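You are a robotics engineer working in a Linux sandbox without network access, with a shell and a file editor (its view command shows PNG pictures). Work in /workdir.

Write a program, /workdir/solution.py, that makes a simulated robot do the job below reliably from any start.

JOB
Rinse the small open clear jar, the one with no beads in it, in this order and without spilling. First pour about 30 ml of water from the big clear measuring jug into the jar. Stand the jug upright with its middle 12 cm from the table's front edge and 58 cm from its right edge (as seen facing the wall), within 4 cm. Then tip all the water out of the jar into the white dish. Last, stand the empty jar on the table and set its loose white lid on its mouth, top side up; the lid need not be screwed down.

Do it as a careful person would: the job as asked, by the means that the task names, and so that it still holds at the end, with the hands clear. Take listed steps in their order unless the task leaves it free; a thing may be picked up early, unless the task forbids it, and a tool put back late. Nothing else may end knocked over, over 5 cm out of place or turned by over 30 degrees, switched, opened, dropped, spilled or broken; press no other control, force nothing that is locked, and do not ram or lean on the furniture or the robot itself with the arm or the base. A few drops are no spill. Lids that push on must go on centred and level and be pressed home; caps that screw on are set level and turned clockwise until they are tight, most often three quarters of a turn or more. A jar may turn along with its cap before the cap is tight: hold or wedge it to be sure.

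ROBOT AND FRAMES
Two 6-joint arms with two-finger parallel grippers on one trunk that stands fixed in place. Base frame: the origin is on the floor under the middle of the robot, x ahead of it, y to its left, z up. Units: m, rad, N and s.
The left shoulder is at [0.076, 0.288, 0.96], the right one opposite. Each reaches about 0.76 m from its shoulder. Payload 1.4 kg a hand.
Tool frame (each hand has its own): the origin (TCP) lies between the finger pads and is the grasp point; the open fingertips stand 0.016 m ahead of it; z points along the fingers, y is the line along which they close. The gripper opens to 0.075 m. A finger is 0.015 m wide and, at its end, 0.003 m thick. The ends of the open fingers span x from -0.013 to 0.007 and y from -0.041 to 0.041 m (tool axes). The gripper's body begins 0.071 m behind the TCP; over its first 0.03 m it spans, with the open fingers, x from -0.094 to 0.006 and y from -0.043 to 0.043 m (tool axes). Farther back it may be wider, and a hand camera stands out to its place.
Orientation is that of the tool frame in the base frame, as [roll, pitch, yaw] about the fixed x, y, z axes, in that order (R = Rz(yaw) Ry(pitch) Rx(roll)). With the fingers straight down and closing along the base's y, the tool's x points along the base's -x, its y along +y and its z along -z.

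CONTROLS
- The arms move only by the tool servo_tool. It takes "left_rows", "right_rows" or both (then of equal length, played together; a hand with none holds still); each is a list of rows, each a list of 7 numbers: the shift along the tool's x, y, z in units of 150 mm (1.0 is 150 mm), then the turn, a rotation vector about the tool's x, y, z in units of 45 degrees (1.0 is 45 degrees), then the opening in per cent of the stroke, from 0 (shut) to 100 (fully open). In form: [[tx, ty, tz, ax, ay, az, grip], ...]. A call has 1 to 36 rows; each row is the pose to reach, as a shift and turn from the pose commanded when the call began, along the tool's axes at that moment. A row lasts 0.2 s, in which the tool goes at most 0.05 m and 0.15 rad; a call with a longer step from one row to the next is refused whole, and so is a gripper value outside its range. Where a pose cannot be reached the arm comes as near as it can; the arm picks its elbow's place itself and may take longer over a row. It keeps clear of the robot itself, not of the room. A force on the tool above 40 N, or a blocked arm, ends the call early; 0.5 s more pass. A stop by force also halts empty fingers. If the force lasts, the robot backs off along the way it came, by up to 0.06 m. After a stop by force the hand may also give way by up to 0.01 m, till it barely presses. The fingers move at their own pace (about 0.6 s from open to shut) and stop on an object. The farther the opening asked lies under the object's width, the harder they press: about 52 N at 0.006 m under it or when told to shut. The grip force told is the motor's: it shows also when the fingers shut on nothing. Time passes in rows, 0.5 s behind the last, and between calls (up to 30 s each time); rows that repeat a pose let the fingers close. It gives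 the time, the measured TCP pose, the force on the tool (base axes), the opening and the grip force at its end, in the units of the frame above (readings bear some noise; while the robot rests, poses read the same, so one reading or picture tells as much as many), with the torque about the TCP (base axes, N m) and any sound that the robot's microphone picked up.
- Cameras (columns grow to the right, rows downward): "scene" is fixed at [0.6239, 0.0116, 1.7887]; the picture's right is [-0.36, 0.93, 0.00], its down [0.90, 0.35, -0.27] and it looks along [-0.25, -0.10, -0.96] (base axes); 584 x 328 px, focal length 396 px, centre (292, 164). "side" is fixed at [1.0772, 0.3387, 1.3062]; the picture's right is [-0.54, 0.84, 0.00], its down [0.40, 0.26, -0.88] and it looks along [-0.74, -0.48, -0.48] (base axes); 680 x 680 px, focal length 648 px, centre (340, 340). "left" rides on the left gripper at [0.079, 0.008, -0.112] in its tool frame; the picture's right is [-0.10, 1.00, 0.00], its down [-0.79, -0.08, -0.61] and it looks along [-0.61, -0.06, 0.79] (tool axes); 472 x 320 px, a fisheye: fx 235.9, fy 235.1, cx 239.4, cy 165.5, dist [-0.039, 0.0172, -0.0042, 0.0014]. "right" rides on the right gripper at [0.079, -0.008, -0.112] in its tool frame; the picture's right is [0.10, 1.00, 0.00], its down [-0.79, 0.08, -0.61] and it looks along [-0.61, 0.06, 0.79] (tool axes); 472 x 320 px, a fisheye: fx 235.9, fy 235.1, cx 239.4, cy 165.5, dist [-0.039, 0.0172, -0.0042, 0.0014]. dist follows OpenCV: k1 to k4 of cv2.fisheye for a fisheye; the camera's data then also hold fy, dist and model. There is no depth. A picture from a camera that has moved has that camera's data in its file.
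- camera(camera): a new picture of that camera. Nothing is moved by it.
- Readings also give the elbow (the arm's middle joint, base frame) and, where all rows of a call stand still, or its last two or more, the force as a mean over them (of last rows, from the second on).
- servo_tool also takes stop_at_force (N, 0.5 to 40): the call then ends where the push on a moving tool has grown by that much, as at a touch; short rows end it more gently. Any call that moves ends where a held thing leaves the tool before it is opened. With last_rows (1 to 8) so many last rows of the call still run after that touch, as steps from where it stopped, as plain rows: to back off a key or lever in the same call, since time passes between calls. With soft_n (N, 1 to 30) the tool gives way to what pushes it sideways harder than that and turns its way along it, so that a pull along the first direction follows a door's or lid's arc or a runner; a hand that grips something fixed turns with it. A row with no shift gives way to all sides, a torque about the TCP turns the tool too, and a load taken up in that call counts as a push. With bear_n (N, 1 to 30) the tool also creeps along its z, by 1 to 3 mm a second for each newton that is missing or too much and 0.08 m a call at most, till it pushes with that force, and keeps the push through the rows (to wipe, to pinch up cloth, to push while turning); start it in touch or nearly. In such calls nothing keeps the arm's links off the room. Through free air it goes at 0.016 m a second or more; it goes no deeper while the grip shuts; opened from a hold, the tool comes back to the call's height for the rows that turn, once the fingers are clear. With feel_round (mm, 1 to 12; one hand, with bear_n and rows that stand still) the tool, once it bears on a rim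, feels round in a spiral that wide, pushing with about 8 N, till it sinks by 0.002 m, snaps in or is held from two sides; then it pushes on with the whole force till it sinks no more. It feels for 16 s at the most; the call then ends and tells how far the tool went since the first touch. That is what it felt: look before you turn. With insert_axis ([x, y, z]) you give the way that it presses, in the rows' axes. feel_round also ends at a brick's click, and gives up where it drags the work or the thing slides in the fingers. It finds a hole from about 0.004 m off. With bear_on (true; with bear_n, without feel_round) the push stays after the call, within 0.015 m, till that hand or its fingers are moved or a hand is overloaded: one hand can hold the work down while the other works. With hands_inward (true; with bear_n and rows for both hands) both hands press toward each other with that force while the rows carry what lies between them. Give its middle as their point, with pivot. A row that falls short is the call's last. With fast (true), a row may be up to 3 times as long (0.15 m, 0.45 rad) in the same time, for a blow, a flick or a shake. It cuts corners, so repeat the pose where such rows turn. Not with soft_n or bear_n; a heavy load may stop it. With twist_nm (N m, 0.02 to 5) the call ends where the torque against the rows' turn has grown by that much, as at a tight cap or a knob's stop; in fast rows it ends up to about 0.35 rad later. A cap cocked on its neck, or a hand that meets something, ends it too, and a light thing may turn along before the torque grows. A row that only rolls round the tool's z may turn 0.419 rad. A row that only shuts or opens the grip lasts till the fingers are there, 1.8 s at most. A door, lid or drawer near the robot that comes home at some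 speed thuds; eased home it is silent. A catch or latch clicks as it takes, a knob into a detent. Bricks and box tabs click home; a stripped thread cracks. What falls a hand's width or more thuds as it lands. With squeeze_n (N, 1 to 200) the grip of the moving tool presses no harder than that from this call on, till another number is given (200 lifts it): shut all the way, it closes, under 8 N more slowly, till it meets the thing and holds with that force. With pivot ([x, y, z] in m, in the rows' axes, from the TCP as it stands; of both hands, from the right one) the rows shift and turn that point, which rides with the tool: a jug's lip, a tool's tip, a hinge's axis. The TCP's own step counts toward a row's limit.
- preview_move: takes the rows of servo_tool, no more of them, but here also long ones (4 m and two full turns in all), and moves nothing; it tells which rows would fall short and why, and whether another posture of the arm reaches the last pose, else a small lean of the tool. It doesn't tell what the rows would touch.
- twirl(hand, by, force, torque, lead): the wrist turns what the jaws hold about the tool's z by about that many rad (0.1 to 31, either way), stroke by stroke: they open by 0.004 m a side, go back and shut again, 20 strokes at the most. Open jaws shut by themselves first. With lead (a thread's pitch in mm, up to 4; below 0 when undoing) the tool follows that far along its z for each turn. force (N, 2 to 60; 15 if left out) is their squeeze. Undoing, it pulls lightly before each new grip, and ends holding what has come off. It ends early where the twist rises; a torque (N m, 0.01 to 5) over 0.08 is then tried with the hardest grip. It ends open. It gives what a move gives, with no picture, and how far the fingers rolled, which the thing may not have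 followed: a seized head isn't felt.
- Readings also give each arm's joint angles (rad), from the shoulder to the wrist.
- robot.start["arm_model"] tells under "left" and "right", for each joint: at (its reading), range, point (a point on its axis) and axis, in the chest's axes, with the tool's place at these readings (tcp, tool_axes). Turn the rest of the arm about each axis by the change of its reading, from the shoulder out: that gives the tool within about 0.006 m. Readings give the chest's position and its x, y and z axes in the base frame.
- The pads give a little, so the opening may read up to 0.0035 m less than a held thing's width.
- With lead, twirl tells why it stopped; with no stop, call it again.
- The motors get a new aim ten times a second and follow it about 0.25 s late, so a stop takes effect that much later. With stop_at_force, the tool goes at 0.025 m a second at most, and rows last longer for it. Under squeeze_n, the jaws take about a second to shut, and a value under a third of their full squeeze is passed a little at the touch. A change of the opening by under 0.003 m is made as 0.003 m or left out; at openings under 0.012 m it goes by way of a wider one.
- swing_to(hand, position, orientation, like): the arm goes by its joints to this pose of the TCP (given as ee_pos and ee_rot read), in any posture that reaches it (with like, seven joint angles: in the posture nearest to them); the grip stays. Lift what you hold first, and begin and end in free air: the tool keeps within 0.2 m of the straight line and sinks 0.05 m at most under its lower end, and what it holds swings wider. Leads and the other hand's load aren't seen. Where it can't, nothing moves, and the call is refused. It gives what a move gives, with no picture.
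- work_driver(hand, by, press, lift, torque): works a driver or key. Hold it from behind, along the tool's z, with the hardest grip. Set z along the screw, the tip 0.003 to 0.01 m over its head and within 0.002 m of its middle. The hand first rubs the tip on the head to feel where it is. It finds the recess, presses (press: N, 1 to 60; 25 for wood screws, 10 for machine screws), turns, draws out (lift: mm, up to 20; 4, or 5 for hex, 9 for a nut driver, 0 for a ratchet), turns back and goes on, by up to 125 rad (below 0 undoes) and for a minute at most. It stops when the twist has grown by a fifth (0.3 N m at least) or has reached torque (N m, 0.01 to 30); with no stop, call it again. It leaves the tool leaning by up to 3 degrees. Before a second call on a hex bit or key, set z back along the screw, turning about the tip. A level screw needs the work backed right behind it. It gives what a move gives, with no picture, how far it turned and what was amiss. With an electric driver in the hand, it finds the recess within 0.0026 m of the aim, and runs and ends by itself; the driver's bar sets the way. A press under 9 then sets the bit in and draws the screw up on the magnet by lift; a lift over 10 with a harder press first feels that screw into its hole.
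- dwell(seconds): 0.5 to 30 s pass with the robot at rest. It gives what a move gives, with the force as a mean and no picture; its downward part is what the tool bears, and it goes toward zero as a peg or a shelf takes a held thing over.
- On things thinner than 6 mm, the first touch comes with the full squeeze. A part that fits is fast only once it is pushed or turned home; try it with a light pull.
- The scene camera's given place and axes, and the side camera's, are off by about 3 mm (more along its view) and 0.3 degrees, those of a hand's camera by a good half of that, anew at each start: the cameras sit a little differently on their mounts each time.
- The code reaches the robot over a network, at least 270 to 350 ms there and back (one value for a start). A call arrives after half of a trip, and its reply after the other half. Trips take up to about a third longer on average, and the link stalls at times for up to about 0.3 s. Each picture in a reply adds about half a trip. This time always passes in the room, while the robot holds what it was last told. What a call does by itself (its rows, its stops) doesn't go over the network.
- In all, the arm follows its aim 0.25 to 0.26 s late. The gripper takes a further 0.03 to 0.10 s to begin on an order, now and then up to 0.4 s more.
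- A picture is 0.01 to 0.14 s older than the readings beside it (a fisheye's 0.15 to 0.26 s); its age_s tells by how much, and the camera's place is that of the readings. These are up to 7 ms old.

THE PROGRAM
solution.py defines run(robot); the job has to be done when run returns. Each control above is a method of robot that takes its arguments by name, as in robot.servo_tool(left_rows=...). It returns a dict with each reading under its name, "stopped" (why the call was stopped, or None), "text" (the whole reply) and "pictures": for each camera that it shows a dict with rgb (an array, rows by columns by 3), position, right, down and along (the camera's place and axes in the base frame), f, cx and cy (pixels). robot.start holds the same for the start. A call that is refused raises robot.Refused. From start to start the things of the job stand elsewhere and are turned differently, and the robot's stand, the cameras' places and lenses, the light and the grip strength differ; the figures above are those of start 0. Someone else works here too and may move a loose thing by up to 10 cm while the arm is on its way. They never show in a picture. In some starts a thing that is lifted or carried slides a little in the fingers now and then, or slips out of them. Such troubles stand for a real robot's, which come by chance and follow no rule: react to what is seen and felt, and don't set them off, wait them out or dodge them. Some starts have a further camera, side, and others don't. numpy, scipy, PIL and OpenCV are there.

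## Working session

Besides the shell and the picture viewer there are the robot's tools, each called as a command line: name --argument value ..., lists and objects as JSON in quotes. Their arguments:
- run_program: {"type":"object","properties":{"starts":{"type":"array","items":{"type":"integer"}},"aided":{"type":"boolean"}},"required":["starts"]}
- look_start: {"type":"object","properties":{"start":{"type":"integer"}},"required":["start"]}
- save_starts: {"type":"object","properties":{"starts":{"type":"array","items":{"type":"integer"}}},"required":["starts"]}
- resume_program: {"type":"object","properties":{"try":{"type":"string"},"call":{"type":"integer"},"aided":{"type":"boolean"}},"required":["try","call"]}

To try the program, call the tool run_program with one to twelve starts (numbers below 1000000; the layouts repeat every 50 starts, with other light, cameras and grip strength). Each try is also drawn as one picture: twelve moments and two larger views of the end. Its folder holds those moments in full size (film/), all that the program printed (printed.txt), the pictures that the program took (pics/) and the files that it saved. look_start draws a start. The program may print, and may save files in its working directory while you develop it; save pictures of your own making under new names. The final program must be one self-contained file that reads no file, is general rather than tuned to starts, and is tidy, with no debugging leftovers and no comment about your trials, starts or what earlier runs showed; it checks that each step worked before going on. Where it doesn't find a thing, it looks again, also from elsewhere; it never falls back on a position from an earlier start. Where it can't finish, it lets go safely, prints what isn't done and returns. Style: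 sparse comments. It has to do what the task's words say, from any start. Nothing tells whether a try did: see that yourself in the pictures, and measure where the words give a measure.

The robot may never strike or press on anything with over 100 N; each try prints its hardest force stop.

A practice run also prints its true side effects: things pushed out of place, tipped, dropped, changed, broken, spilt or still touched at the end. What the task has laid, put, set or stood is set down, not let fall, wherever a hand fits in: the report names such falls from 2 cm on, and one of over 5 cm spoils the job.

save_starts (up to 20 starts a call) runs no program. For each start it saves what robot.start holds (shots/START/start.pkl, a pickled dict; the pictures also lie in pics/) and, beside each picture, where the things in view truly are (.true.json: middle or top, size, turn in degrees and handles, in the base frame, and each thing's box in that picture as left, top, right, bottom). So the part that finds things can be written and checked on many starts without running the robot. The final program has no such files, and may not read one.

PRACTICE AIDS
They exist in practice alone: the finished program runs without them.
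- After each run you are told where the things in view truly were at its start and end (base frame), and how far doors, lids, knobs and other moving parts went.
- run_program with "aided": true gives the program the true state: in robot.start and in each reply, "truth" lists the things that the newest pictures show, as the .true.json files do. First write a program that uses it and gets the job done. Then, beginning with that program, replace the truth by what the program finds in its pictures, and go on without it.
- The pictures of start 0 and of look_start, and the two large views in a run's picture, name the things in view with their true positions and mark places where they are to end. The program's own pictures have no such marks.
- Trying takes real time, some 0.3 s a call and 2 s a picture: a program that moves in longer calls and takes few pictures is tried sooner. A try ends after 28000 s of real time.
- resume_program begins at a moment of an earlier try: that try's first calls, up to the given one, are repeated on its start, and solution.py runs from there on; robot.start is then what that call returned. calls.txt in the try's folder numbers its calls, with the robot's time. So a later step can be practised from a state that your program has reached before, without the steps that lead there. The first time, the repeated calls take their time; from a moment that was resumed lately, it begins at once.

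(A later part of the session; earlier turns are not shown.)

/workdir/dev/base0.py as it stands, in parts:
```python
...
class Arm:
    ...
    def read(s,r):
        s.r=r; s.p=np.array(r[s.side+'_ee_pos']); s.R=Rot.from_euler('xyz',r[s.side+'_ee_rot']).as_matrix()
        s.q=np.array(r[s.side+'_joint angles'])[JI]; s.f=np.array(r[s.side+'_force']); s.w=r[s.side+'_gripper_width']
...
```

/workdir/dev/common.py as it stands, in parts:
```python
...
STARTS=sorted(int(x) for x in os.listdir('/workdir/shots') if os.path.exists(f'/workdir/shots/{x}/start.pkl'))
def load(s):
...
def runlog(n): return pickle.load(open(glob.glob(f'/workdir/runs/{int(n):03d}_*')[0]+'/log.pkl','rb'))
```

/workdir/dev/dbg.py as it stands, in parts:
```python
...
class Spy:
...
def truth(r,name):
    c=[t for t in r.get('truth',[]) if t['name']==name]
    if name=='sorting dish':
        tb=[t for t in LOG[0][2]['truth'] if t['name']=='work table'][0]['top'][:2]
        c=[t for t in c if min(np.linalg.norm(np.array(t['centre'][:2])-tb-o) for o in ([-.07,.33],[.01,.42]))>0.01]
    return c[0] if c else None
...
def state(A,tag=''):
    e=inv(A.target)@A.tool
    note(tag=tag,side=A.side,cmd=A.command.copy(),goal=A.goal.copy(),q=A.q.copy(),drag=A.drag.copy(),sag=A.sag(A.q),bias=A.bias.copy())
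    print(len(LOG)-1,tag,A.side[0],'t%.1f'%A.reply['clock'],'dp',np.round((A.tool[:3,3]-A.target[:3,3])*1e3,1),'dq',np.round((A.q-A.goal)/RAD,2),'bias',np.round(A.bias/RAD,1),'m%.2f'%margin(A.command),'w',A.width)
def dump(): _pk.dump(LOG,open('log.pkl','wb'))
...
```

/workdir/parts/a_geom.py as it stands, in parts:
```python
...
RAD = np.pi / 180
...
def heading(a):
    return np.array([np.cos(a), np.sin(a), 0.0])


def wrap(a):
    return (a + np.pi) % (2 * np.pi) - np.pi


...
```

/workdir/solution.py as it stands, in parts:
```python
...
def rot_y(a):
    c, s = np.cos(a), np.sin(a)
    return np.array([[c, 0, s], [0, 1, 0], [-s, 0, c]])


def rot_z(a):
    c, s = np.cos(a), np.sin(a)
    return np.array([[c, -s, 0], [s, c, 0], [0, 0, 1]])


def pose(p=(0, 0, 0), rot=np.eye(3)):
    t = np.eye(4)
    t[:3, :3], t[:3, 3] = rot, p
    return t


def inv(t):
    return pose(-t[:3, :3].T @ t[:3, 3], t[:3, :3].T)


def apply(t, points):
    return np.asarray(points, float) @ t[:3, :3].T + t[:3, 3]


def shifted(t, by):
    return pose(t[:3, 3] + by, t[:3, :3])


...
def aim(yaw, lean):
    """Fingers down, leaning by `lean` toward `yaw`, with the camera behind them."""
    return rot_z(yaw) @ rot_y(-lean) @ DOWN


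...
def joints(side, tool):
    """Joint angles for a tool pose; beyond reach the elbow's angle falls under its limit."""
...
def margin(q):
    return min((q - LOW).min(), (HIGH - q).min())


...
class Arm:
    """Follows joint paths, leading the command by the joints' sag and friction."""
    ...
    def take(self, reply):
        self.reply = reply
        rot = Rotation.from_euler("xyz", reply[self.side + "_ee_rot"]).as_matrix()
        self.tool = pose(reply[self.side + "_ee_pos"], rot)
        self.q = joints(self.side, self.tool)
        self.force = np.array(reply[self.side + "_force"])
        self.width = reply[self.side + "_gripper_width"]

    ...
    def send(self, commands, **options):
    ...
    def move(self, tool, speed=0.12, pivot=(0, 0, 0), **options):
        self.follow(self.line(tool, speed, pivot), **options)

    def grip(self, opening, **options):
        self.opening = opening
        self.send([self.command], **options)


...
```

View /workdir/dev/m1.png

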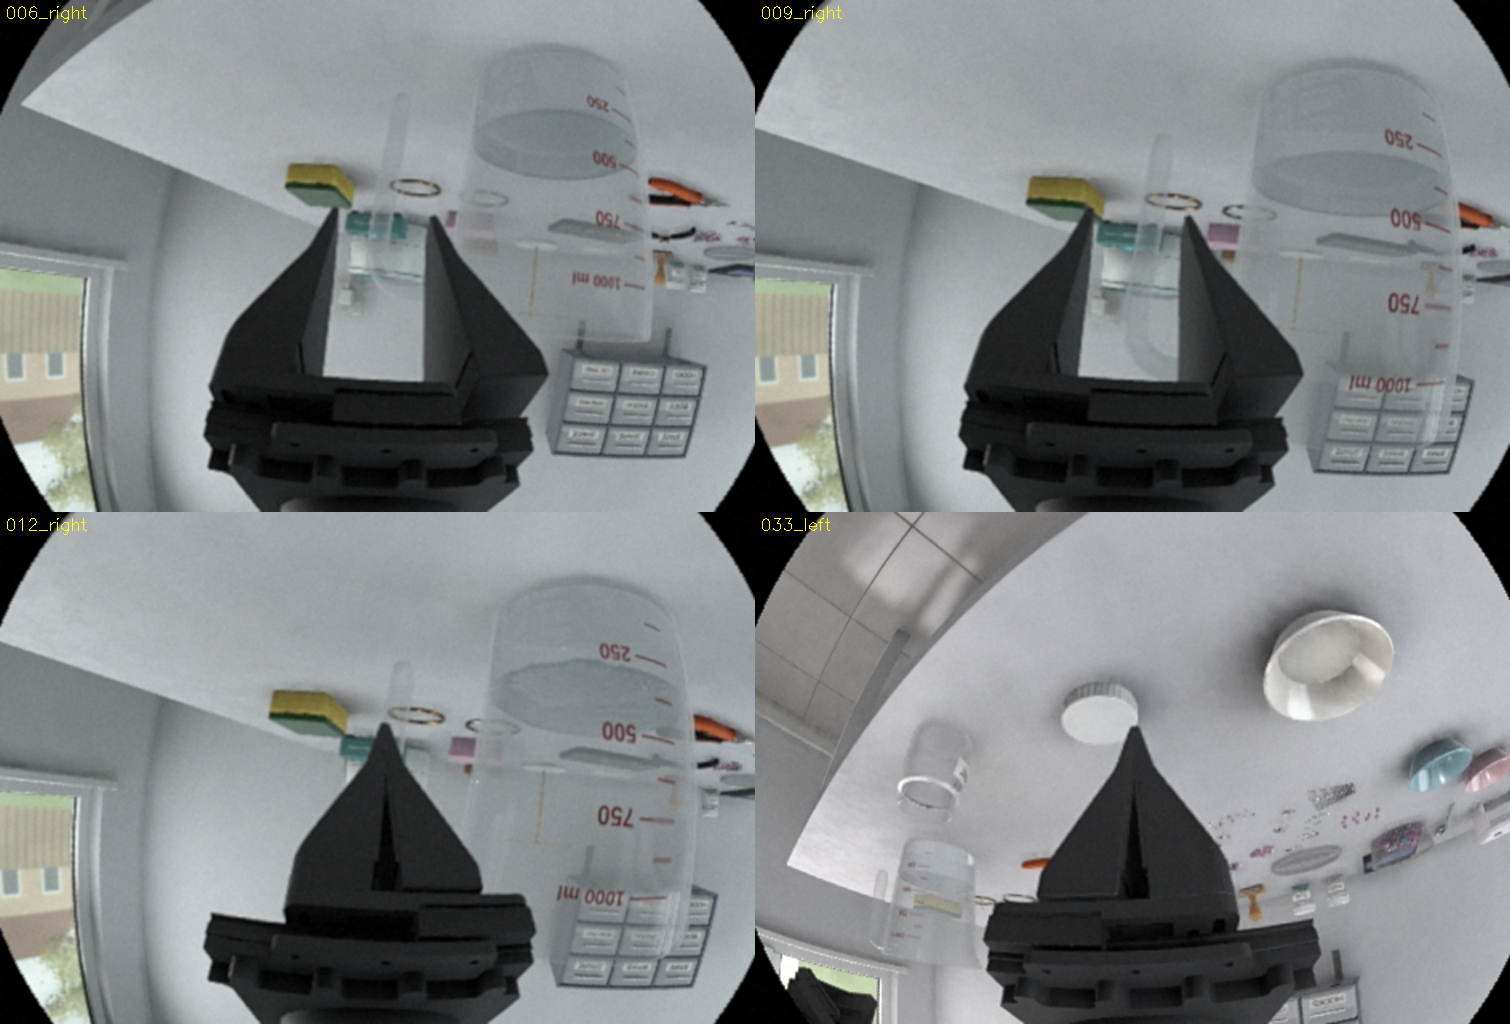

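View /workdir/dev/m.png

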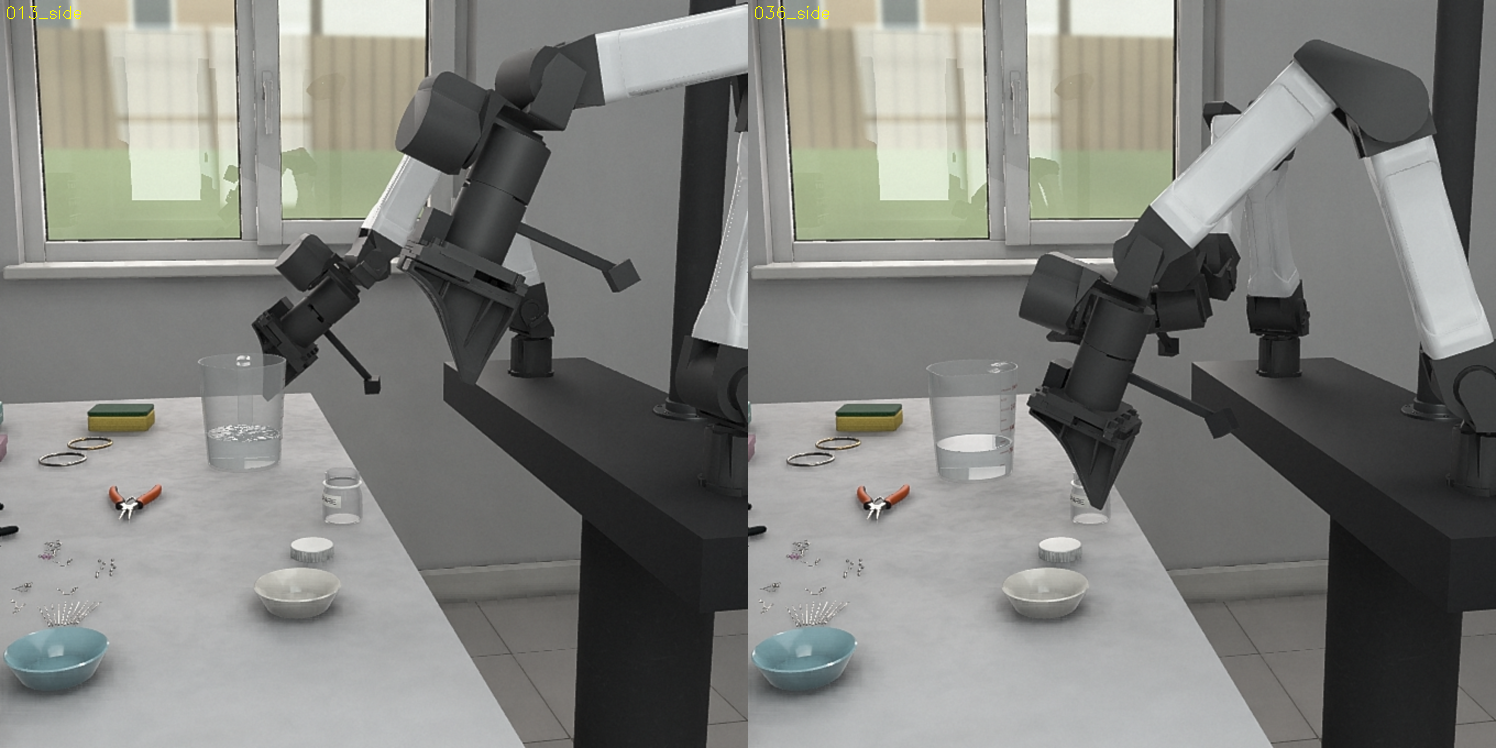

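```bash
cd /workdir; cat > dev/t.py <<'E'
exec(open('dev/common.py').read())
L=runlog(8)
for i,(n,kw,r,nt) in enumerate(L[:16]):
    t=[t for t in r.get('truth',[]) if t['name']=='water jug']
    print(i,n,np.round(r['right_ee_pos'],4),r['right_gripper_width'],r['right_force'],t and (t[0]['centre'],t[0]['yaw'],t[0]['handles']))
print(L[0][2]['truth'][0])
print([t for t in L[0][2]['truth'] if t['name']=='water jug'])
print(L[6][2]['text'])
E
python3 dev/t.py; cat runs/007_start23/printed.txt | head -40
```

```text
0 start [ 0.3064 -0.3001  0.8845] 0.075 [0.1, 1.3, 0.3] ([0.481, -0.236, 0.832], -113.0, [[0.449, -0.31, 0.84]])
1 servo_tool [ 0.3064 -0.3     0.8845] 0.075 [-0.2, 0.6, 0.0] ([0.481, -0.236, 0.832], -113.0, [[0.449, -0.31, 0.84]])
2 servo_tool [ 0.2748 -0.3001  0.9641] 0.075 [0.2, -0.2, -1.7] ([0.481, -0.236, 0.832], -113.0, [[0.449, -0.31, 0.84]])
3 servo_tool [ 0.2745 -0.3003  0.9654] 0.036 [-2.2, 0.6, -1.8] ([0.481, -0.236, 0.832], -113.0, [[0.449, -0.31, 0.84]])
4 servo_tool [ 0.4099 -0.2923  0.8839] 0.036 [-1.4, -0.6, 1.6] ([0.481, -0.236, 0.832], -113.0, [[0.449, -0.31, 0.84]])
1 up r t1.9 dp [-0.4  0.  -0.3] dq [ 0.04  0.18 -0.06  0.16 -0.    0.19] bias [-0.  -0.2  0.1 -0.2  0.  -0.2] m0.28 w 0.075
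[-0.0317  0.3101  2.0744 -0.0386  0.3014  0.2125] 0.9796149208706448
3 pre r t7.3 dp [-2.  -0.1 -1.3] dq [-0.05 -0.08  0.17  0.34  0.04 -0.18] bias [ 0.  -0.1 -0.  -0.5 -0.  -0. ] m1.12 w 0.04
5 in r t10.6 dp [2.5 0.7 3.3] dq [ 0.19 -0.16 -0.29 -0.17 -0.21  0.15] bias [-0.2  0.1  0.3 -0.3  0.2 -0.2] m0.97 w 0.04
     jug [0.481, -0.236, 0.832] -113.0 0 [[0.449, -0.31, 0.84]] in tool [51.9 43.7 20.2] [ 80.  -15.3 -27.6] F [0.1 0.1 1.6] [0.04, 0.06, 0.01]
8 grip r t13.3 dp [2.5 1.9 3.6] dq [ 0.3  -0.19 -0.26 -0.26 -0.2  -0.28] bias [-0.2  0.1  0.3 -0.3  0.2 -0.2] m0.97 w 0.0086
     jug [0.483, -0.238, 0.833] -113.0 0 [[0.451, -0.312, 0.84]] in tool [50.9 39.7 20.3] [ 79.4 -19.4 -27.1] F [-0.1 -0.5  2.8] [0.05, 0.49, 0.1]
11 lift r t16.3 dp [-3.9  0.7 -2.7] dq [ 0.06  0.09 -0.22  1.45  0.02 -0.14] bias [-0.2 -0.1  0.5 -1.8  0.1 -0. ] m1.07 w 0.0084
     jug [0.477, -0.239, 0.858] -113.0 1 [[0.446, -0.313, 0.866]] in tool [54.2 38.1 21.2] [ 81.8 -21.3 -25.8] F [ 0.1 -0.7 -7.5] [-0.13, -0.2, 0.03]
0.46345155027443197
13 10 r t24.9 dp [3.6 0.1 8.4] dq [-0.17 -1.18  0.82 -1.55  0.22 -0.11] bias [-0.   1.2 -0.3 -0.2 -0.1  0. ] m0.44 w 0.0084
     jug [0.525, -0.092, 0.88] -50.0 10 [[0.575, -0.152, 0.901]] in tool [53.6 36.1 19.8] [ 82.1 -23.5 -26.7] F [-8.6 -2.3 -6. ] [0.0, -0.24, -0.05]
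0.7143741281057814
15 30 r t28.5 dp [ 1.1 -0.3 -7.3] dq [ 0.01  1.31 -0.88  0.61 -0.26  0.14] bias [-0.  -0.2  0.5 -0.9  0.2 -0.1] m0.69 w 0.007
     jug [0.495, -0.062, 0.879] -50.0 27 [[0.539, -0.115, 0.922]] in tool [52.2 39.7 25.7] [ 84.7 -19.4 -19.5] F [ 7.   3.9 -2.5] [0.16, -0.13, 0.04]
0.8027081444739492
17 45 r t31.6 dp [-0.9  1.2  1. ] dq [ 0.08 -0.2   0.11 -0.12  0.26 -0.24] bias [-0.1  0.   0.4 -0.7 -0.1  0.2] m0.80 w 0.0068
     jug [0.476, -0.037, 0.89] -51.0 41 [[0.511, -0.081, 0.947]] in tool [51.1 40.  26.7] [ 84.3 -18.3 -16.9] F [ 5.7  3.4 -2.9] [0.18, -0.04, 0.04]
0.8502905929683138
19 55 r t34.1 dp [-0.6 -0.7  6.3] dq [ 0.05 -0.82  0.12  0.25 -0.17  0.36] bias [-0.1  0.9  0.3 -1.   0.1 -0.2] m0.84 w 0.0068
     jug [0.476, -0.036, 0.892] -51.0 51 [[0.504, -0.072, 0.959]] in tool [49.7 39.4 27.3] [ 83.6 -19.6 -16.7] F [ 1.4  0.5 -1.9] [0.24, 0.04, 0.03]
[0.402  0.1242 0.8696] 0.8029016115597991
24 look l t44.6 dp [10.3  3.9 11.1] dq [ 0.9  -1.54 -0.17 -1.15  0.47  0.68] bias [-1.   1.4  0.2  0.8 -0.3 -0.5] m0.82 w 0.075
[0.36   0.095  0.8951] 0.747302487707961
!! 26 None ['left hand out of reach, approached as far as the arm can: row 3 (row 3: the arm would meet the other arm; short by 0.004 m and 0.035 rad)']
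26 look l t46.7 dp [ 35.   31.7 -30.7] dq [ 12.58   3.81   2.96  -3.01 -21.67 -47.25] bias [-13.6  -2.4  -2.7   3.8  21.4  46.7] m0.73 w 0.0748
[0.3794 0.107  0.8823] 0.8206138711800384
Traceback (most recent call last):
  File "solution.py", line 284, in run
    try: main(Spy(robot))
         ~~~~^^^^^^^^^^^^
  File "solution.py", line 321, in main
    L.move(T); state(L,'look'); robot.camera(camera='left')
    ~~~~~~^^^
  File "solution.py", line 206, in move
    self.follow(self.line(tool, speed, pivot), **options)Traceback (most recent call last):
  File "/workdir/dev/t.py", line 5, in <module>
    print(i,n,np.round(r['right_ee_pos'],4),r['right_gripper_width'],r['right_force'],t and (t[0]['centre'],t[0]['yaw'],t[0]['handles']))
                       ~^^^^^^^^^^^^^^^^
KeyError: 'right_ee_pos'
```

```bash
cd /workdir; cat > dev/t.py <<'E'
exec(open('dev/common.py').read())
L=runlog(8)
for i,(n,kw,r,nt) in enumerate(L):
    if nt.get('side')=='right':
        print(i,nt['tag'].ljust(5),'cmd',np.round(nt['cmd']/RAD,2),'cmd-q',np.round((nt['cmd']-nt['q'])/RAD,2),nt['drag'],len(kw.get('right_rows',[])))
print(L[6][2]['text'])
E
python3 dev/t.py
```

```text
2 up    cmd [  0.38  -3.18 110.3   72.1   -0.49   0.12] cmd-q [-0.04 -0.42 -0.62  0.25  0.   -0.19] [ 0. -1. -1.  1.  0.  0.] 6
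4 pre   cmd [ 10.39  -2.7  142.87  -4.89 -25.22 -23.27] cmd-q [ 0.26  0.42  0.59 -1.04 -0.45 -0.14] [ 1.  1.  1. -1. -1. -1.] 18
6 in    cmd [  5.14  12.08 138.03 -17.3  -20.91 -18.69] cmd-q [-0.12  0.96 -0.42 -0.38  0.63  0.39] [-1.  1. -1. -1.  1.  1.] 8
9 grip  cmd [  5.14  12.08 138.03 -17.3  -20.91 -18.69] cmd-q [-0.12  0.61 -0.17 -0.45  0.39  0.27] [-1.  1. -1. -1.  1.  1.] 1
12 lift  cmd [  5.14   4.42 133.24 -10.32 -20.16 -20.27] cmd-q [ 0.02 -0.82 -0.85  0.58 -0.12 -0.52] [-1. -1. -1.  1.  1.  1.] 6
14 10    cmd [ 23.1    4.95 132.91  -8.68 -22.21  -5.42] cmd-q [ 0.48  0.39 -0.64 -1.13  0.24 -0.03] [ 1.  1. -1.  1.  1.  1.] 16
16 30    cmd [ 39.58   6.94 127.55  -6.59 -49.08   1.24] cmd-q [ 0.36  0.79 -0.94  0.52 -0.96  0.11] [ 1.  1. -1.  1. -1.  1.] 12
18 45    cmd [ 49.94  14.32 121.98  -6.59 -65.56   8.45] cmd-q [ 0.17  0.65 -0.57 -0.19 -0.54  0.36] [ 1.  1. -1. -1. -1.  1.] 9
20 55    cmd [ 53.37  19.28 123.46 -18.84 -72.26  21.1 ] cmd-q [ 0.17  0.55 -0.34  0.65 -0.6  -0.36] [ 1.  1.  1. -1. -1.  1.] 6
28 57.0  cmd [ 54.06  21.49 123.58 -23.52 -73.73  23.59] cmd-q [ 0.16  0.78  0.21 -0.49 -0.59  0.52] [ 1.  1.  1. -1. -1.  1.] 4
32 58.0  cmd [ 54.4   22.07 124.06 -26.22 -74.46  26.45] cmd-q [ 0.14  0.63  0.16 -1.19 -0.25  1.08] [ 1.  1.  1. -1. -1.  1.] 2
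36 59.0  cmd [ 54.73  22.26 123.15 -28.71 -74.76  29.03] cmd-q [ 0.27  0.52 -0.52  0.24 -0.48  0.06] [ 1.  1. -1. -1. -1.  1.] 2
40 60.0  cmd [ 55.19  22.58 124.08 -29.19 -75.58  30.29] cmd-q [ 0.28  0.46  0.48 -0.74 -0.43  0.5 ] [ 1.  1.  1. -1. -1.  1.] 2
45 61.0  cmd [ 55.53  22.93 124.18 -32.42 -76.25  33.09] cmd-q [ 0.25  0.72  0.36 -1.59 -0.68  1.03] [ 1.  1.  1. -1. -1.  1.] 2
49 62.0  cmd [ 55.84  23.54 124.18 -35.7  -77.13  36.24] cmd-q [ 0.23  0.65  0.17 -0.16 -0.59  0.16] [ 1.  1.  1. -1. -1.  1.] 2
53 63.0  cmd [ 56.15  24.14 123.23 -36.99 -77.75  38.19] cmd-q [ 0.2   0.44 -0.34  0.34 -0.54 -0.24] [ 1.  1. -1. -1. -1.  1.] 2
58 64.0  cmd [ 56.44  24.53 124.37 -39.53 -78.2   40.82] cmd-q [ 0.3   0.94  0.43 -1.53 -0.65  1.02] [ 1.  1.  1. -1. -1.  1.] 2
62 65.0  cmd [ 56.86  25.7  124.4  -44.76 -78.7   45.35] cmd-q [ 0.15  0.56  0.08  0.47 -0.31 -0.48] [ 1.  1.  1. -1. -1.  1.] 2
66 66.0  cmd [ 57.04  26.09 123.28 -46.45 -79.02  47.39] cmd-q [ 0.27  0.59 -0.63  0.48 -0.58 -0.03] [ 1.  1. -1. -1. -1.  1.] 2
71 67.0  cmd [ 57.41  27.   124.2  -50.44 -79.45  51.71] cmd-q [ 0.35  0.25  0.25  0.97 -0.5  -0.68] [ 1.  1.  1. -1. -1.  1.] 2
75 68.0  cmd [ 57.87  27.63 124.21 -54.36 -79.96  55.12] cmd-q [ 0.25  0.62  0.11  0.1  -0.54  0.14] [ 1.  1.  1. -1. -1.  1.] 2
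clock: 13.8
left_ee_pos: [0.3304, 0.3301, 0.98]
left_ee_rot: [-3.14, 0.305, -3.136]
left_force: [2.2, 0.1, 1.2]
left_ft_torque: [0.02, 0.04, 0.03]
left_gripper_width: 0.0
left_finger_force: 43.0
left_joint angles: [-0.115, -0.113, 0.0, 1.923, 1.028, 1.536, -0.105]
left_elbow: [0.0501, 0.299, 1.2222]
right_ee_pos: [0.4534, -0.3116, 0.8491]
right_ee_rot: [3.133, 0.889, 2.73]
right_force: [-3.8, 0.2, 2.9]
right_ft_torque: [0.09, -0.07, 0.01]
right_gripper_width: 0.0358
right_finger_force: 0.0
right_joint angles: [0.093, 0.194, 0.0, 2.417, -0.297, 1.948, 0.333]
right_elbow: [0.131, -0.2931, 1.219]
right joints allow a turn about the tool's z of: [1.745, -2.443]
chest position: [0.0, -0.0001, 0.9601]
chest axes: [[1.0, 0.0, 0.0], [0.0, 1.0, 0.0], [0.0, 0.0, 1.0]]
```

```bash
cd /workdir; cat dev/p2.py; head -30 runs/005_start1/printed.txt | cut -c1-220; cat > dev/t.py <<'E'
exec(open('dev/common.py').read())
for s in STARTS:
    d,T=load(s); j=T['water jug']; tb=T['work table']['top']
    a=j['yaw']*RAD+np.pi; c=np.array(j['centre'])+0.0145*heading(a)
    arm=np.arctan2(c[1]+0.3,c[0]-0.06)
    print(s,np.round(c[:2],2),'spout-arm %4.0f'%(wrap(a-arm)/RAD),'jar',np.round(T['spare bead jar']['centre'][:2],2),'dish',np.round(T['sorting dish']['centre'][:2],2),tb[:2],end=' | ' if s%2==0 else '\n')
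E
python3 dev/t.py
```

```text
def run(robot):
    try: main(robot)
    finally: dump()
def tilt_test(robot,R,axis,piv):
    p0,R0=R.cp.copy(),R.cR.copy()
    R.setgrip(0); show(R); shot(robot,'side'); shot(robot,'right')
    R.move(p0+[0,0,0.05],v=0.012,tag='lift'); show(R)
    r=robot.dwell(seconds=3); R.read(r); show(R); print(R.f,r['right_ft_torque'])
    shot(robot,'side'); shot(robot,'right')
    p1=R.cp.copy()
    for a in (15,30,45):
        Q=rotvec(axis*np.radians(a))
        R.move(piv+Q@(p1-piv),Q@R0,w=0.05,tag='tilt%d'%a); show(R)
    shot(robot,'side'); shot(robot,'right')
    for a in (45.3,45.6,45.9,46.2,46.5,46.8):
        Q=rotvec(axis*np.radians(a))
        R.move(piv+Q@(p1-piv),Q@R0,w=0.05,tag='tilt%.1f'%a); show(R)
    R.move(p1,R0,w=0.05,tag='back'); show(R)
    R.move(p0,v=0.01,tag='down'); show(R)
    R.setgrip(60); show(R)
def main(robot):
    log('start',robot.start)
    L,R=Arm(robot,'left'),Arm(robot,'right')
    jug=truth(robot.start,'water jug')
    a=np.radians(jug['yaw']); h=np.array([np.cos(a),np.sin(a),0]); ax=np.array(jug['centre'])-0.0145*h; ax[2]=0.76
    Rg=tool(a+np.pi,np.radians(45)); g=ax+0.088*h+[0,0,0.095]
    print(ik('right',g,Rg))
    swing(R,g-0.07*Rg[:,2],Rg); shot(robot,'right')
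    R.move(g,v=0.015,tag='in')
    tilt_test(robot,R,np.cross([0,0,1],-h),ax+[0,0,0.12])
    R.move(R.cp-0.08*Rg[:,2],tag='out')
    shot(robot,'scene'); jug=truth(R.r,'water jug')
    a=np.radians(jug['yaw']); h=np.array([np.cos(a),np.sin(a),0]); ax=np.array(jug['centre'])-0.0145*h; ax[2]=0.76
    s=np.cross([0,0,1],h); Rg=tool(a+np.pi,np.radians(30)); g=ax+0.057*s+[0,0,0.122]
    print(ik('right',g,Rg))
    R.move(R.cp+[0,0,0.06],tag='up')
    R.move(g-0.07*Rg[:,2],Rg,tag='pre'); shot(robot,'right')
    R.move(g,v=0.015,tag='in')
    tilt_test(robot,R,-np.cross([0,0,1],-h)*-1,ax+[0,0,0.12])
(np.float64(0.8293830536874278), array([ 0.24280397,  0.26364096,  2.22461695, -0.11718004, -0.17083611,
       -0.17338512]))
swing 1.4 [ 1.3  1.  -1.1] [0.27 0.31 0.18]
in right t 3.8 err [-4.  -0.5 -0.3] [-0.35  0.48 -0.31] F [-4.7 -1.   2. ] [0.0, 0.03, -0.07] w 0.075 None []
grip right t 5.3 err [-2.8 -0.4  0.4] [-0.51  0.19  0.21] F [-2.6  0.4  3. ] [-0.14, 0.04, -0.03] w 0.0217 None []
      [0.547, -0.219, 0.833] 180.0 0 [[0.467, -0.219, 0.84]] [0.76, 0.906] in tool [-38.3   0.3  69.7] []
lift right t 8.2 err [-21.1  -4.8 -28.5] [-1.82  5.78  0.25] F [ 0.2  0.3 -6.5] [-0.07, 0.15, -0.03] w 0.0217 None []
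      [0.525, -0.224, 0.841] 180.0 9 [[0.446, -0.223, 0.86]] [0.756, 0.926] in tool [-33.8   0.5  73.4] []
      [0.525, -0.224, 0.841] 180.0 9 [[0.447, -0.223, 0.861]] [0.756, 0.926] in tool [-33.    0.5  73.6] []
[ 0.1  0.1 -6.4] [-0.03, 0.15, 0.02]
tilt15 right t 15.3 err [-13.1  -2.8 -12.4] [-0.75  2.9   0.09] F [-7.8 -1.  -5.3] [-0.06, 0.05, -0.04] w 0.0216 None []
      [0.526, -0.22, 0.854] 180.0 30 [[0.46, -0.22, 0.901]] [0.746, 0.962] in tool [-22.4   2.5  79.4] []
tilt30 right t 17.6 err [ -9.6  -1.2 -12.6] [-0.82  3.02  0.13] F [-12.6  -2.3  -8.5] [-0.1, 0.08, -0.02] w 0.0216 None []
      [0.526, -0.219, 0.859] 179.0 46 [[0.475, -0.219, 0.922]] [0.745, 0.973] in tool [-21.6   2.2  80.3] []
tilt45 right t 19.2 err [-12.7  -0.3 -16.5] [-0.6  -4.99  0.06] F [-15.5  -2.3  -8.4] [-0.07, 0.06, 0.0] w 0.0216 None []
      [0.534, -0.219, 0.865] 179.0 53 [[0.491, -0.219, 0.934]] [0.751, 0.979] in tool [-22.8   1.1  80.7] []
tilt45.3 right t 21.5 err [-13.2  -1.1 -16.6] [-0.61 -5.17  0.01] F [-14.2  -2.   -7.6] [-0.05, 0.05, -0.03] w 0.0216 None []
      [0.534, -0.219, 0.865] 179.0 53 [[0.491, -0.219, 0.934]] [0.751, 0.979] in tool [-23.    1.9  80.7] []
tilt45.6 right t 22.6 err [-13.4  -0.8 -17.2] [-0.61 -5.47  0.01] F [-7.6 -1.3 -6.4] [-0.05, 0.05, -0.04] w 0.0216 None []
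      [0.534, -0.219, 0.865] 179.0 53 [[0.491, -0.219, 0.933]] [0.751, 0.979] in tool [-22.9   1.6  80.4] []
tilt45.9 right t 23.6 err [-13.8  -0.8 -17.4] [-0.61 -5.77  0.01] F [-6.8 -0.4 -6.3] [-0.05, 0.1, 0.0] w 0.0216 None []
      [0.534, -0.219, 0.865] 179.0 53 [[0.491, -0.219, 0.933]] [0.751, 0.979] in tool [-22.9   1.6  80.4] []
tilt46.2 right t 24.7 err [-13.9  -0.3 -18.9] [-0.61 -6.07  0.01] F [ 3.5  0.4 -3. ] [0.02, 0.1, 0.01] w 0.0216 None []
      [0.534, -0.219, 0.863] 179.0 53 [[0.492, -0.219, 0.932]] [0.749, 0.977] in tool [-22.5   1.1  81.1] []
tilt46.5 right t 25.8 err [-16.   -0.5 -19.3] [-0.38 -6.03 -0.04] F [-5.9 -1.6 -6.2] [-0.08, 0.08, -0.02] w 0.0216 None []
      [0.532, -0.218, 0.863] 179.0 54 [[0.49, -0.218, 0.932]] [0.749, 0.977] in tool [-22.6   2.   80.7] []
tilt46.8 right t 26.8 err [-16.3  -0.6 -19.5] [-0.38 -6.33 -0.04] F [-4.9 -1.2 -5. ] [-0.08, 0.09, -0.04] w 0.0216 None []
      [0.532, -0.219, 0.863] 179.0 54 [[0.49, -0.218, 0.932]] [0.749, 0.977] in tool [-22.5   1.1  80.8] []
back right t 31.1 err [ 3.8  1.8 -5.1] [  1.1  -10.02  -0.1 ] F [3.  1.2 2.8] [0.02, -0.04, -0.08] w 0.0216 None []
      [0.543, -0.215, 0.85] -180.0 21 [[0.471, -0.217, 0.885]] [0.748, 0.952] in tool [ 3.2  1.2 82.5] []
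0 [ 0.56 -0.28] spout-arm   83 jar [0.62 0.1 ] dish [0.48 0.19] [0.8, 0.0] | 1 [ 0.56 -0.22] spout-arm   -9 jar [0.44 0.12] dish [0.48 0.36] [0.7, 0.1]
2 [ 0.45 -0.25] spout-arm  -86 jar [ 0.41 -0.03] dish [0.48 0.22] [0.7, 0.0] | 3 [ 0.48 -0.26] spout-arm -116 jar [0.4  0.01] dish [0.49 0.24] [0.75, 0.0]
4 [ 0.38 -0.25] spout-arm  -80 jar [0.53 0.06] dish [0.51 0.33] [0.7, 0.05] | 6 [ 0.55 -0.14] spout-arm   79 jar [0.52 0.07] dish [0.54 0.31] [0.75, 0.1] | 7 [ 0.52 -0.19] spout-arm  118 jar [0.55 0.09] dish [0.53 0.22] [0.7, 0.1]
8 [ 0.5  -0.15] spout-arm  164 jar [0.42 0.12] dish [0.52 0.29] [0.7, 0.1] | 9 [ 0.47 -0.3 ] spout-arm -107 jar [0.57 0.03] dish [0.54 0.26] [0.8, 0.0]
10 [ 0.54 -0.21] spout-arm  121 jar [0.59 0.09] dish [0.5  0.35] [0.75, 0.1] | 11 [ 0.49 -0.2 ] spout-arm   10 jar [0.61 0.12] dish [0.62 0.21] [0.8, 0.1]
12 [ 0.49 -0.3 ] spout-arm  -98 jar [ 0.44 -0.01] dish [0.55 0.19] [0.75, 0.0] | 13 [ 0.54 -0.28] spout-arm  -99 jar [0.49 0.05] dish [0.59 0.18] [0.75, 0.05]
14 [ 0.58 -0.21] spout-arm  -18 jar [0.35 0.07] dish [0.48 0.24] [0.7, 0.05] | 15 [ 0.58 -0.23] spout-arm  -24 jar [0.43 0.02] dish [0.57 0.17] [0.75, 0.05]
16 [ 0.55 -0.14] spout-arm -109 jar [0.48 0.06] dish [0.61 0.22] [0.8, 0.1] | 17 [ 0.37 -0.23] spout-arm -139 jar [0.47 0.16] dish [0.46 0.33] [0.7, 0.05]
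18 [ 0.5  -0.26] spout-arm   48 jar [0.69 0.07] dish [0.62 0.24] [0.8, 0.05] | 19 [ 0.46 -0.21] spout-arm  102 jar [0.33 0.12] dish [0.5 0.3] [0.7, 0.05]
20 [ 0.4 -0.2] spout-arm -156 jar [0.5  0.03] dish [0.51 0.21] [0.7, 0.05] | 21 [ 0.53 -0.3 ] spout-arm   -7 jar [0.41 0.02] dish [0.55 0.14] [0.75, 0.0]
22 [ 0.51 -0.2 ] spout-arm   21 jar [0.59 0.04] dish [0.6  0.24] [0.75, 0.05] | 23 [ 0.49 -0.22] spout-arm   57 jar [0.4  0.04] dish [0.48 0.28] [0.75, 0.05]
24 [ 0.55 -0.25] spout-arm  -91 jar [0.66 0.02] dish [0.62 0.18] [0.8, 0.0] | 25 [ 0.53 -0.3 ] spout-arm  -85 jar [ 0.59 -0.03] dish [0.53 0.12] [0.75, 0.0]
26 [ 0.62 -0.27] spout-arm  -32 jar [0.46 0.05] dish [0.57 0.29] [0.8, 0.05] | 27 [ 0.49 -0.21] spout-arm  -25 jar [0.35 0.1 ] dish [0.53 0.38] [0.7, 0.1]
28 [ 0.54 -0.25] spout-arm -180 jar [0.49 0.12] dish [0.53 0.21] [0.7, 0.05] | 29 [ 0.39 -0.32] spout-arm -108 jar [0.38 0.01] dish [0.56 0.23] [0.7, 0.0]
30 [ 0.44 -0.25] spout-arm  -21 jar [0.56 0.1 ] dish [0.52 0.28] [0.7, 0.05] | 31 [ 0.6  -0.17] spout-arm  -17 jar [ 0.46 -0.03] dish [0.52 0.2 ] [0.8, 0.0]
32 [ 0.56 -0.27] spout-arm   31 jar [0.55 0.04] dish [0.48 0.18] [0.75, 0.0] | 33 [ 0.61 -0.19] spout-arm -102 jar [0.55 0.08] dish [0.55 0.29] [0.8, 0.1]
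34 [ 0.5  -0.29] spout-arm -139 jar [0.47 0.05] dish [0.46 0.2 ] [0.7, 0.0] | 35 [ 0.57 -0.24] spout-arm   67 jar [0.64 0.07] dish [0.5  0.25] [0.8, 0.05]
36 [ 0.56 -0.25] spout-arm    4 jar [0.52 0.04] dish [0.5  0.34] [0.7, 0.05] | 37 [ 0.61 -0.16] spout-arm  -14 jar [0.47 0.1 ] dish [0.61 0.34] [0.8, 0.1]
38 [ 0.63 -0.3 ] spout-arm  -75 jar [0.45 0.  ] dish [0.52 0.25] [0.8, 0.0] | 39 [ 0.42 -0.21] spout-arm  103 jar [0.61 0.07] dish [0.56 0.28] [0.75, 0.05]
40 [ 0.6  -0.18] spout-arm  -23 jar [0.43 0.12] dish [0.58 0.27] [0.75, 0.1] | 41 [ 0.58 -0.24] spout-arm  -80 jar [0.43 0.03] dish [0.49 0.27] [0.75, 0.05]
42 [ 0.66 -0.17] spout-arm   18 jar [0.55 0.09] dish [0.63 0.34] [0.8, 0.1] | 43 [ 0.61 -0.3 ] spout-arm  -43 jar [0.53 0.  ] dish [0.65 0.1 ] [0.8, 0.0]
44 [ 0.55 -0.22] spout-arm   -3 jar [0.42 0.05] dish [0.49 0.26] [0.75, 0.05] | 45 [ 0.42 -0.26] spout-arm   -0 jar [0.55 0.03] dish [0.47 0.19] [0.7, 0.0]
46 [ 0.45 -0.26] spout-arm -165 jar [0.49 0.08] dish [0.45 0.25] [0.7, 0.05] | 47 [ 0.4 -0.3] spout-arm -149 jar [0.34 0.04] dish [0.49 0.23] [0.7, 0.0]
48 [ 0.65 -0.26] spout-arm  178 jar [ 0.65 -0.09] dish [0.49 0.19] [0.8, 0.0] | 49 [ 0.5  -0.23] spout-arm   82 jar [0.38 0.02] dish [0.56 0.19] [0.75, 0.05]
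```

```bash
cd /workdir; cat >> dev/dbg.py <<'E'
def jug_true(r):
    t=truth(r,'water jug'); c=np.array(t['centre']); h=np.array(t['handles'][0]); v=c-h
    yaw=np.arctan2(v[1],v[0]); pitch=np.arctan2(-v[2],np.hypot(v[0],v[1]))-np.arctan2(0.0075,0.0805)
    if t['tilt']>45: yaw=t['yaw']*RAD+np.pi
    if t['tilt']==0: pitch=0
    rot=rot_z(yaw)@rot_y(pitch)
    return pose(c-rot@[-0.0145,0,0.0725],rot),pitch/RAD,t['tilt']
def jugshow(R):
    J,p,tl=jug_true(R.robot.last); H=inv(R.tool)@J; G=inv(H)
    print('     jug tilt %.1f/%d'%(p,tl),'lip',np.round(apply(J,[0.0715,0,0.145]),4),'G',np.round(1e3*G[:3,3],1),'lean %.1f'%(np.arctan2(G[0,2],-G[2,2])/RAD),'F',R.force,R.reply[R.side+'_ft_torque'])
    return H
E
cat > dev/p4.py <<'E'
lip=np.array([0.0715,0,0.145])
def main(robot):
    L,R=Arm(robot,'left'),Arm(robot,'right')
    J=jug_true(robot.start)[0]
    jar=np.array(truth(robot.start,'spare bead jar')['centre']); jar[2]=0.76
    az=np.arctan2(jar[1]+0.3,jar[0]-0.06)
    def look(dist,h,lean,off=25,side=-80):
        a=az+side*RAD; rot=aim(a+off*RAD,lean*RAD)
        T=pose(jar-dist*heading(a)+[0,0,h]-rot@[0.079,0,-0.112],rot); print('look',T[:3,3],margin(joints('left',T)))
        return T
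    L.opening=0.0; L.move(shifted(look(0.16,0.11,40),[0,0,0.1]),speed=0.2); L.move(look(0.16,0.11,40)); robot.camera(camera='left')
    G=pose([-0.077,0,0.095],aim(0,70*RAD))
    R.move(shifted(R.target,[-0.03,0,0.08]))
    print(margin(joints('right',J@G@pose([0,0,-0.07]))),margin(joints('right',J@G)))
    R.move(J@G@pose([0,0,-0.07]),speed=0.2); state(R,'pre'); robot.camera(camera='right')
    R.move(J@G,speed=0.06); state(R,'in'); jugshow(R); robot.camera(camera='right')
    R.grip(0); R.send([R.command]); state(R,'grip'); H=jugshow(R); robot.camera(camera='right'); robot.camera(camera='side')
    R.goal=R.q.copy()
    R.weight,R.weight_at=6.0,apply(H,[0,0,0.045])
    R.move(shifted(R.target,[0,0,0.05]),speed=0.04); state(R,'lift'); jugshow(R); robot.camera(camera='right')
    R.take(robot.dwell(seconds=3)); H=jugshow(R)
    def at(tilt,off=(0,0,0)):
        rot=rot_z(az)@rot_y(tilt*RAD); return pose(jar+[0,0,0.083]-0.006*heading(az)+off-rot@lip,rot)@inv(H)
    for tl,off in((20,-0.07*heading(az)+[0,0,0.09]),(35,-0.03*heading(az)+[0,0,0.06]),(45,(0,0,0.035)),(52,(0,0,0.015)),(55,(0,0,0.008))):
        R.move(at(tl,off),speed=0.07); state(R,str(tl)); H=jugshow(R); robot.camera(camera='right')
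    for cam in('scene','side'): robot.camera(camera=cam)
    print('jar',jar)
    for tilt in np.arange(57,70.1,1):
        R.move(at(tilt,(0,0,0.0)),speed=0.02); state(R,str(tilt)); jugshow(R); robot.camera(camera='left'); robot.camera(camera='left'); robot.camera(camera='right')
        if tilt in(60,63,66): robot.camera(camera='side')
E
cat parts/*.py dev/dbg.py dev/p4.py > solution.py
```

```text
(no output)
```

run_program --starts '[44]' --aided true

```text
start 44: the program crashed; ended at 0 s after 0 calls; force stops 0; side effects: none; picture: runs/009_start44/film.png
truly, at the start (base frame, m): water jug middle [0.537, -0.217, 0.832], turned -173.0 degrees; spare bead jar middle [0.417, 0.054, 0.789], turned 11.0 degrees; work table top [0.75, 0.05, 0.76], turned -90.0 degrees; sorting dish middle [0.491, 0.265, 0.772], turned 85.0 degrees; jar lid middle [0.45, 0.15, 0.766], turned -90.0 degrees; brass bangle middle [0.72, -0.37, 0.762], turned -90.0 degrees; sponge middle [0.68, -0.48, 0.776]; round-nose pliers handle middle [0.632, -0.055, 0.766], turned to -0.0 degrees (shut 0.0, open 15.0); steel bangle middle [0.75, -0.285, 0.762], turned -90.0 degrees; round-nose pliers middle [0.657, -0.051, 0.766], turned -90.0 degrees
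truly, at the end (base frame, m): water jug middle [0.537, -0.217, 0.832], turned -173.0 degrees; spare bead jar middle [0.417, 0.054, 0.789], turned 11.0 degrees; work table top [0.75, 0.05, 0.76], turned -90.0 degrees; sorting dish middle [0.491, 0.265, 0.772], turned 85.0 degrees; jar lid middle [0.45, 0.15, 0.766], turned -90.0 degrees; brass bangle middle [0.72, -0.37, 0.762], turned -90.0 degrees; sponge middle [0.68, -0.48, 0.776]; round-nose pliers handle middle [0.632, -0.055, 0.766], turned to -0.0 degrees (shut 0.0, open 15.0); steel bangle middle [0.75, -0.285, 0.762], turned -90.0 degrees; round-nose pliers middle [0.657, -0.051, 0.766], turned -90.0 degrees
truly, parts that move: round-nose pliers handle turns from 0 (shut) to 15 (open) degrees: -0 at the start, -0 to -0 on the way, -0 at the end
Traceback (most recent call last):
KeyError: 'run'
```

```bash
cd /workdir; cat >> dev/dbg.py <<'E'
def run(robot):
    try: main(Spy(robot))
    finally: dump()
E
cat parts/*.py dev/dbg.py dev/p4.py > solution.py; grep -n "def run" solution.py
```

```text
294:def run(robot):
```

run_program --starts '[44]' --aided true

```text
start 44: the program ran to its end; ended at 78 s after 86 calls; force stops 0; side effects: jug tipped; spilled 49 ml or g; jug is still touched; something was spilt; picture: runs/010_start44/film.png
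truly, at the start (base frame, m): water jug middle [0.537, -0.217, 0.832], turned -173.0 degrees; spare bead jar middle [0.417, 0.054, 0.789], turned 11.0 degrees; work table top [0.75, 0.05, 0.76], turned -90.0 degrees; sorting dish middle [0.491, 0.265, 0.772], turned 85.0 degrees; jar lid middle [0.45, 0.15, 0.766], turned -90.0 degrees; brass bangle middle [0.72, -0.37, 0.762], turned -90.0 degrees; sponge middle [0.68, -0.48, 0.776]; round-nose pliers handle middle [0.632, -0.055, 0.766], turned to -0.0 degrees (shut 0.0, open 15.0); steel bangle middle [0.75, -0.285, 0.762], turned -90.0 degrees; round-nose pliers middle [0.657, -0.051, 0.766], turned -90.0 degrees
truly, at the end (base frame, m): water jug middle [0.352, -0.01, 0.897], turned -136.0 degrees; spare bead jar middle [0.417, 0.054, 0.789], turned 11.0 degrees; work table top [0.75, 0.05, 0.76], turned -90.0 degrees; sorting dish middle [0.491, 0.265, 0.772], turned 85.0 degrees; jar lid middle [0.45, 0.15, 0.766], turned -90.0 degrees; round-nose pliers handle middle [0.632, -0.055, 0.766], turned to -0.0 degrees (shut 0.0, open 15.0); ear hook middle [0.705, 0.126, 0.761], turned -29.0 degrees; ear hook middle [0.692, 0.205, 0.761], turned -35.0 degrees; round-nose pliers middle [0.657, -0.051, 0.766], turned -90.0 degrees; ear hook middle [0.721, 0.1, 0.761], turned -5.0 degrees; ear hook middle [0.72, 0.095, 0.761], turned -92.0 degrees; ear hook middle [0.721, 0.07, 0.761], turned 9.0 degrees; bead link middle [0.722, 0.113, 0.763], turned 66.0 degrees; ear hook middle [0.72, 0.069, 0.761], turned -166.0 degrees; ear hook middle [0.733, 0.187, 0.761], turned -151.0 degrees; ear hook middle [0.737, 0.191, 0.761], turned -1.0 degrees
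truly, parts that move: round-nose pliers handle turns from 0 (shut) to 15 (open) degrees: -0 at the start, -0 to -0 on the way, -0 at the end
05, -0.03, 0.0]
45 61.0 r t53.6 dp [0.5 0.6 0. ] dq [ 0.19 -0.1   0.13 -0.3  -0.52 -0.37] bias [-0.1  0.8 -0.1 -0.2  0.4  0.2] m0.37 w 0.0198
     jug tilt 60.6/61 lip [0.4181 0.0469 0.8436] G [-77.4  -2.4 100.9] lean 70.2 F [-6.8 -7.3 -7.1] [0.07, 0.0, 0.02]
49 62.0 r t56.0 dp [ 0.4  1.4 -0.7] dq [-0.13  0.38 -0.39  0.08  0.66  0.36] bias [-0.   0.5  0.3 -0.3 -0.3 -0.1] m0.32 w 0.0198
     jug tilt 61.4/62 lip [0.4118 0.0544 0.8432] G [-77.5  -5.7 100.9] lean 69.8 F [-4.1 -2.4 -6.7] [0.03, -0.03, -0.03]
53 63.0 r t58.5 dp [ 0.1 -0.2  1. ] dq [ 0.12 -0.33  0.24 -0.23 -0.39 -0.17] bias [-0.1  0.8  0.  -0.   0.1  0. ] m0.29 w 0.0198
     jug tilt 62.1/63 lip [0.4183 0.0471 0.8449] G [-78.   -2.6 101.1] lean 69.8 F [-4.  -4.2 -5.7] [0.03, 0.01, 0.03]
58 64.0 r t61.4 dp [ 0.7 -0.2 -1. ] dq [-0.23  0.11  0.07 -0.14  0.29 -0.06] bias [ 0.1  0.7 -0.   0.1 -0.2  0.1] m0.24 w 0.0198
     jug tilt 63.1/64 lip [0.4142 0.0512 0.8432] G [-77.6  -5.1 101.4] lean 69.5 F [-5.1 -3.5 -6.2] [0.01, -0.02, -0.03]
62 65.0 r t63.9 dp [-0.5 -0.8  1.4] dq [ 0.15 -0.41  0.3  -0.07 -0.36  0.3 ] bias [-0.   1.1 -0.3  0.2  0.2 -0.2] m0.20 w 0.0198
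     jug tilt 64.7/65 lip [0.4168 0.0458 0.8442] G [-77.9  -2.5 101. ] lean 70.2 F [-4.8 -5.5 -5.9] [-0.01, 0.0, -0.01]
66 66.0 r t66.4 dp [0.3 1.  1.1] dq [-0.12  0.44 -0.94  0.63  0.35 -0.5 ] bias [ 0.1  0.7  0.6 -0.4 -0.2  0.3] m0.16 w 0.0198
     jug tilt 66.2/66 lip [0.4147 0.0502 0.8426] G [-78.6  -4.6 100.5] lean 70.4 F [-7.2 -6.4 -7.2] [-0.04, -0.1, 0.03]
71 67.0 r t69.3 dp [ 0.1  0.2 -0.3] dq [ 0.22 -0.01  0.08 -0.12 -0.4   0.3 ] bias [-0.1  0.7  0.5 -0.3  0.2 -0. ] m0.12 w 0.0198
     jug tilt 66.4/67 lip [0.4166 0.0491 0.8422] G [-78.8  -2.9 101. ] lean 69.8 F [-4.8 -5.5 -5. ] [0.03, -0.04, 0.0]
75 68.0 r t71.7 dp [-0.3 -0.2  0.1] dq [-0.17 -0.38  0.59 -0.41  0.37 -0.17] bias [ 0.   1.1 -0.1  0.1 -0.2  0.2] m0.07 w 0.0198
     jug tilt 67.3/68 lip [0.415  0.0505 0.8426] G [-79.   -5.1 100.8] lean 69.9 F [-8.8 -6.6 -6.3] [0.01, -0.13, -0.05]
79 69.0 r t74.2 dp [ 0.8  0.2 -0.2] dq [ 0.13  0.4  -0.63  0.35 -0.38  0.33] bias [-0.1  0.7  0.6 -0.3  0.2 -0.2] m0.02 w 0.0198
     jug tilt 68.5/69 lip [0.4172 0.0498 0.8416] G [-79.5  -3.4 100.5] lean 69.7 F [-8.8 -8.  -7.6] [0.05, -0.01, 0.05]
83 70.0 r t76.7 dp [ 5.8  5.5 -0.4] dq [-0.22 -0.21  0.16 -2.04  0.41 -0.53] bias [ 0.1  0.9  0.5  0.1 -0.2  0.4] m0.00 w 0.0198
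     jug tilt 67.3/68 lip [0.424  0.0595 0.8456] G [-78.8  -5.4 100.7] lean 69.8 F [ 3.5  5.4 -1. ] [-0.03, 0.04, -0.02]
```

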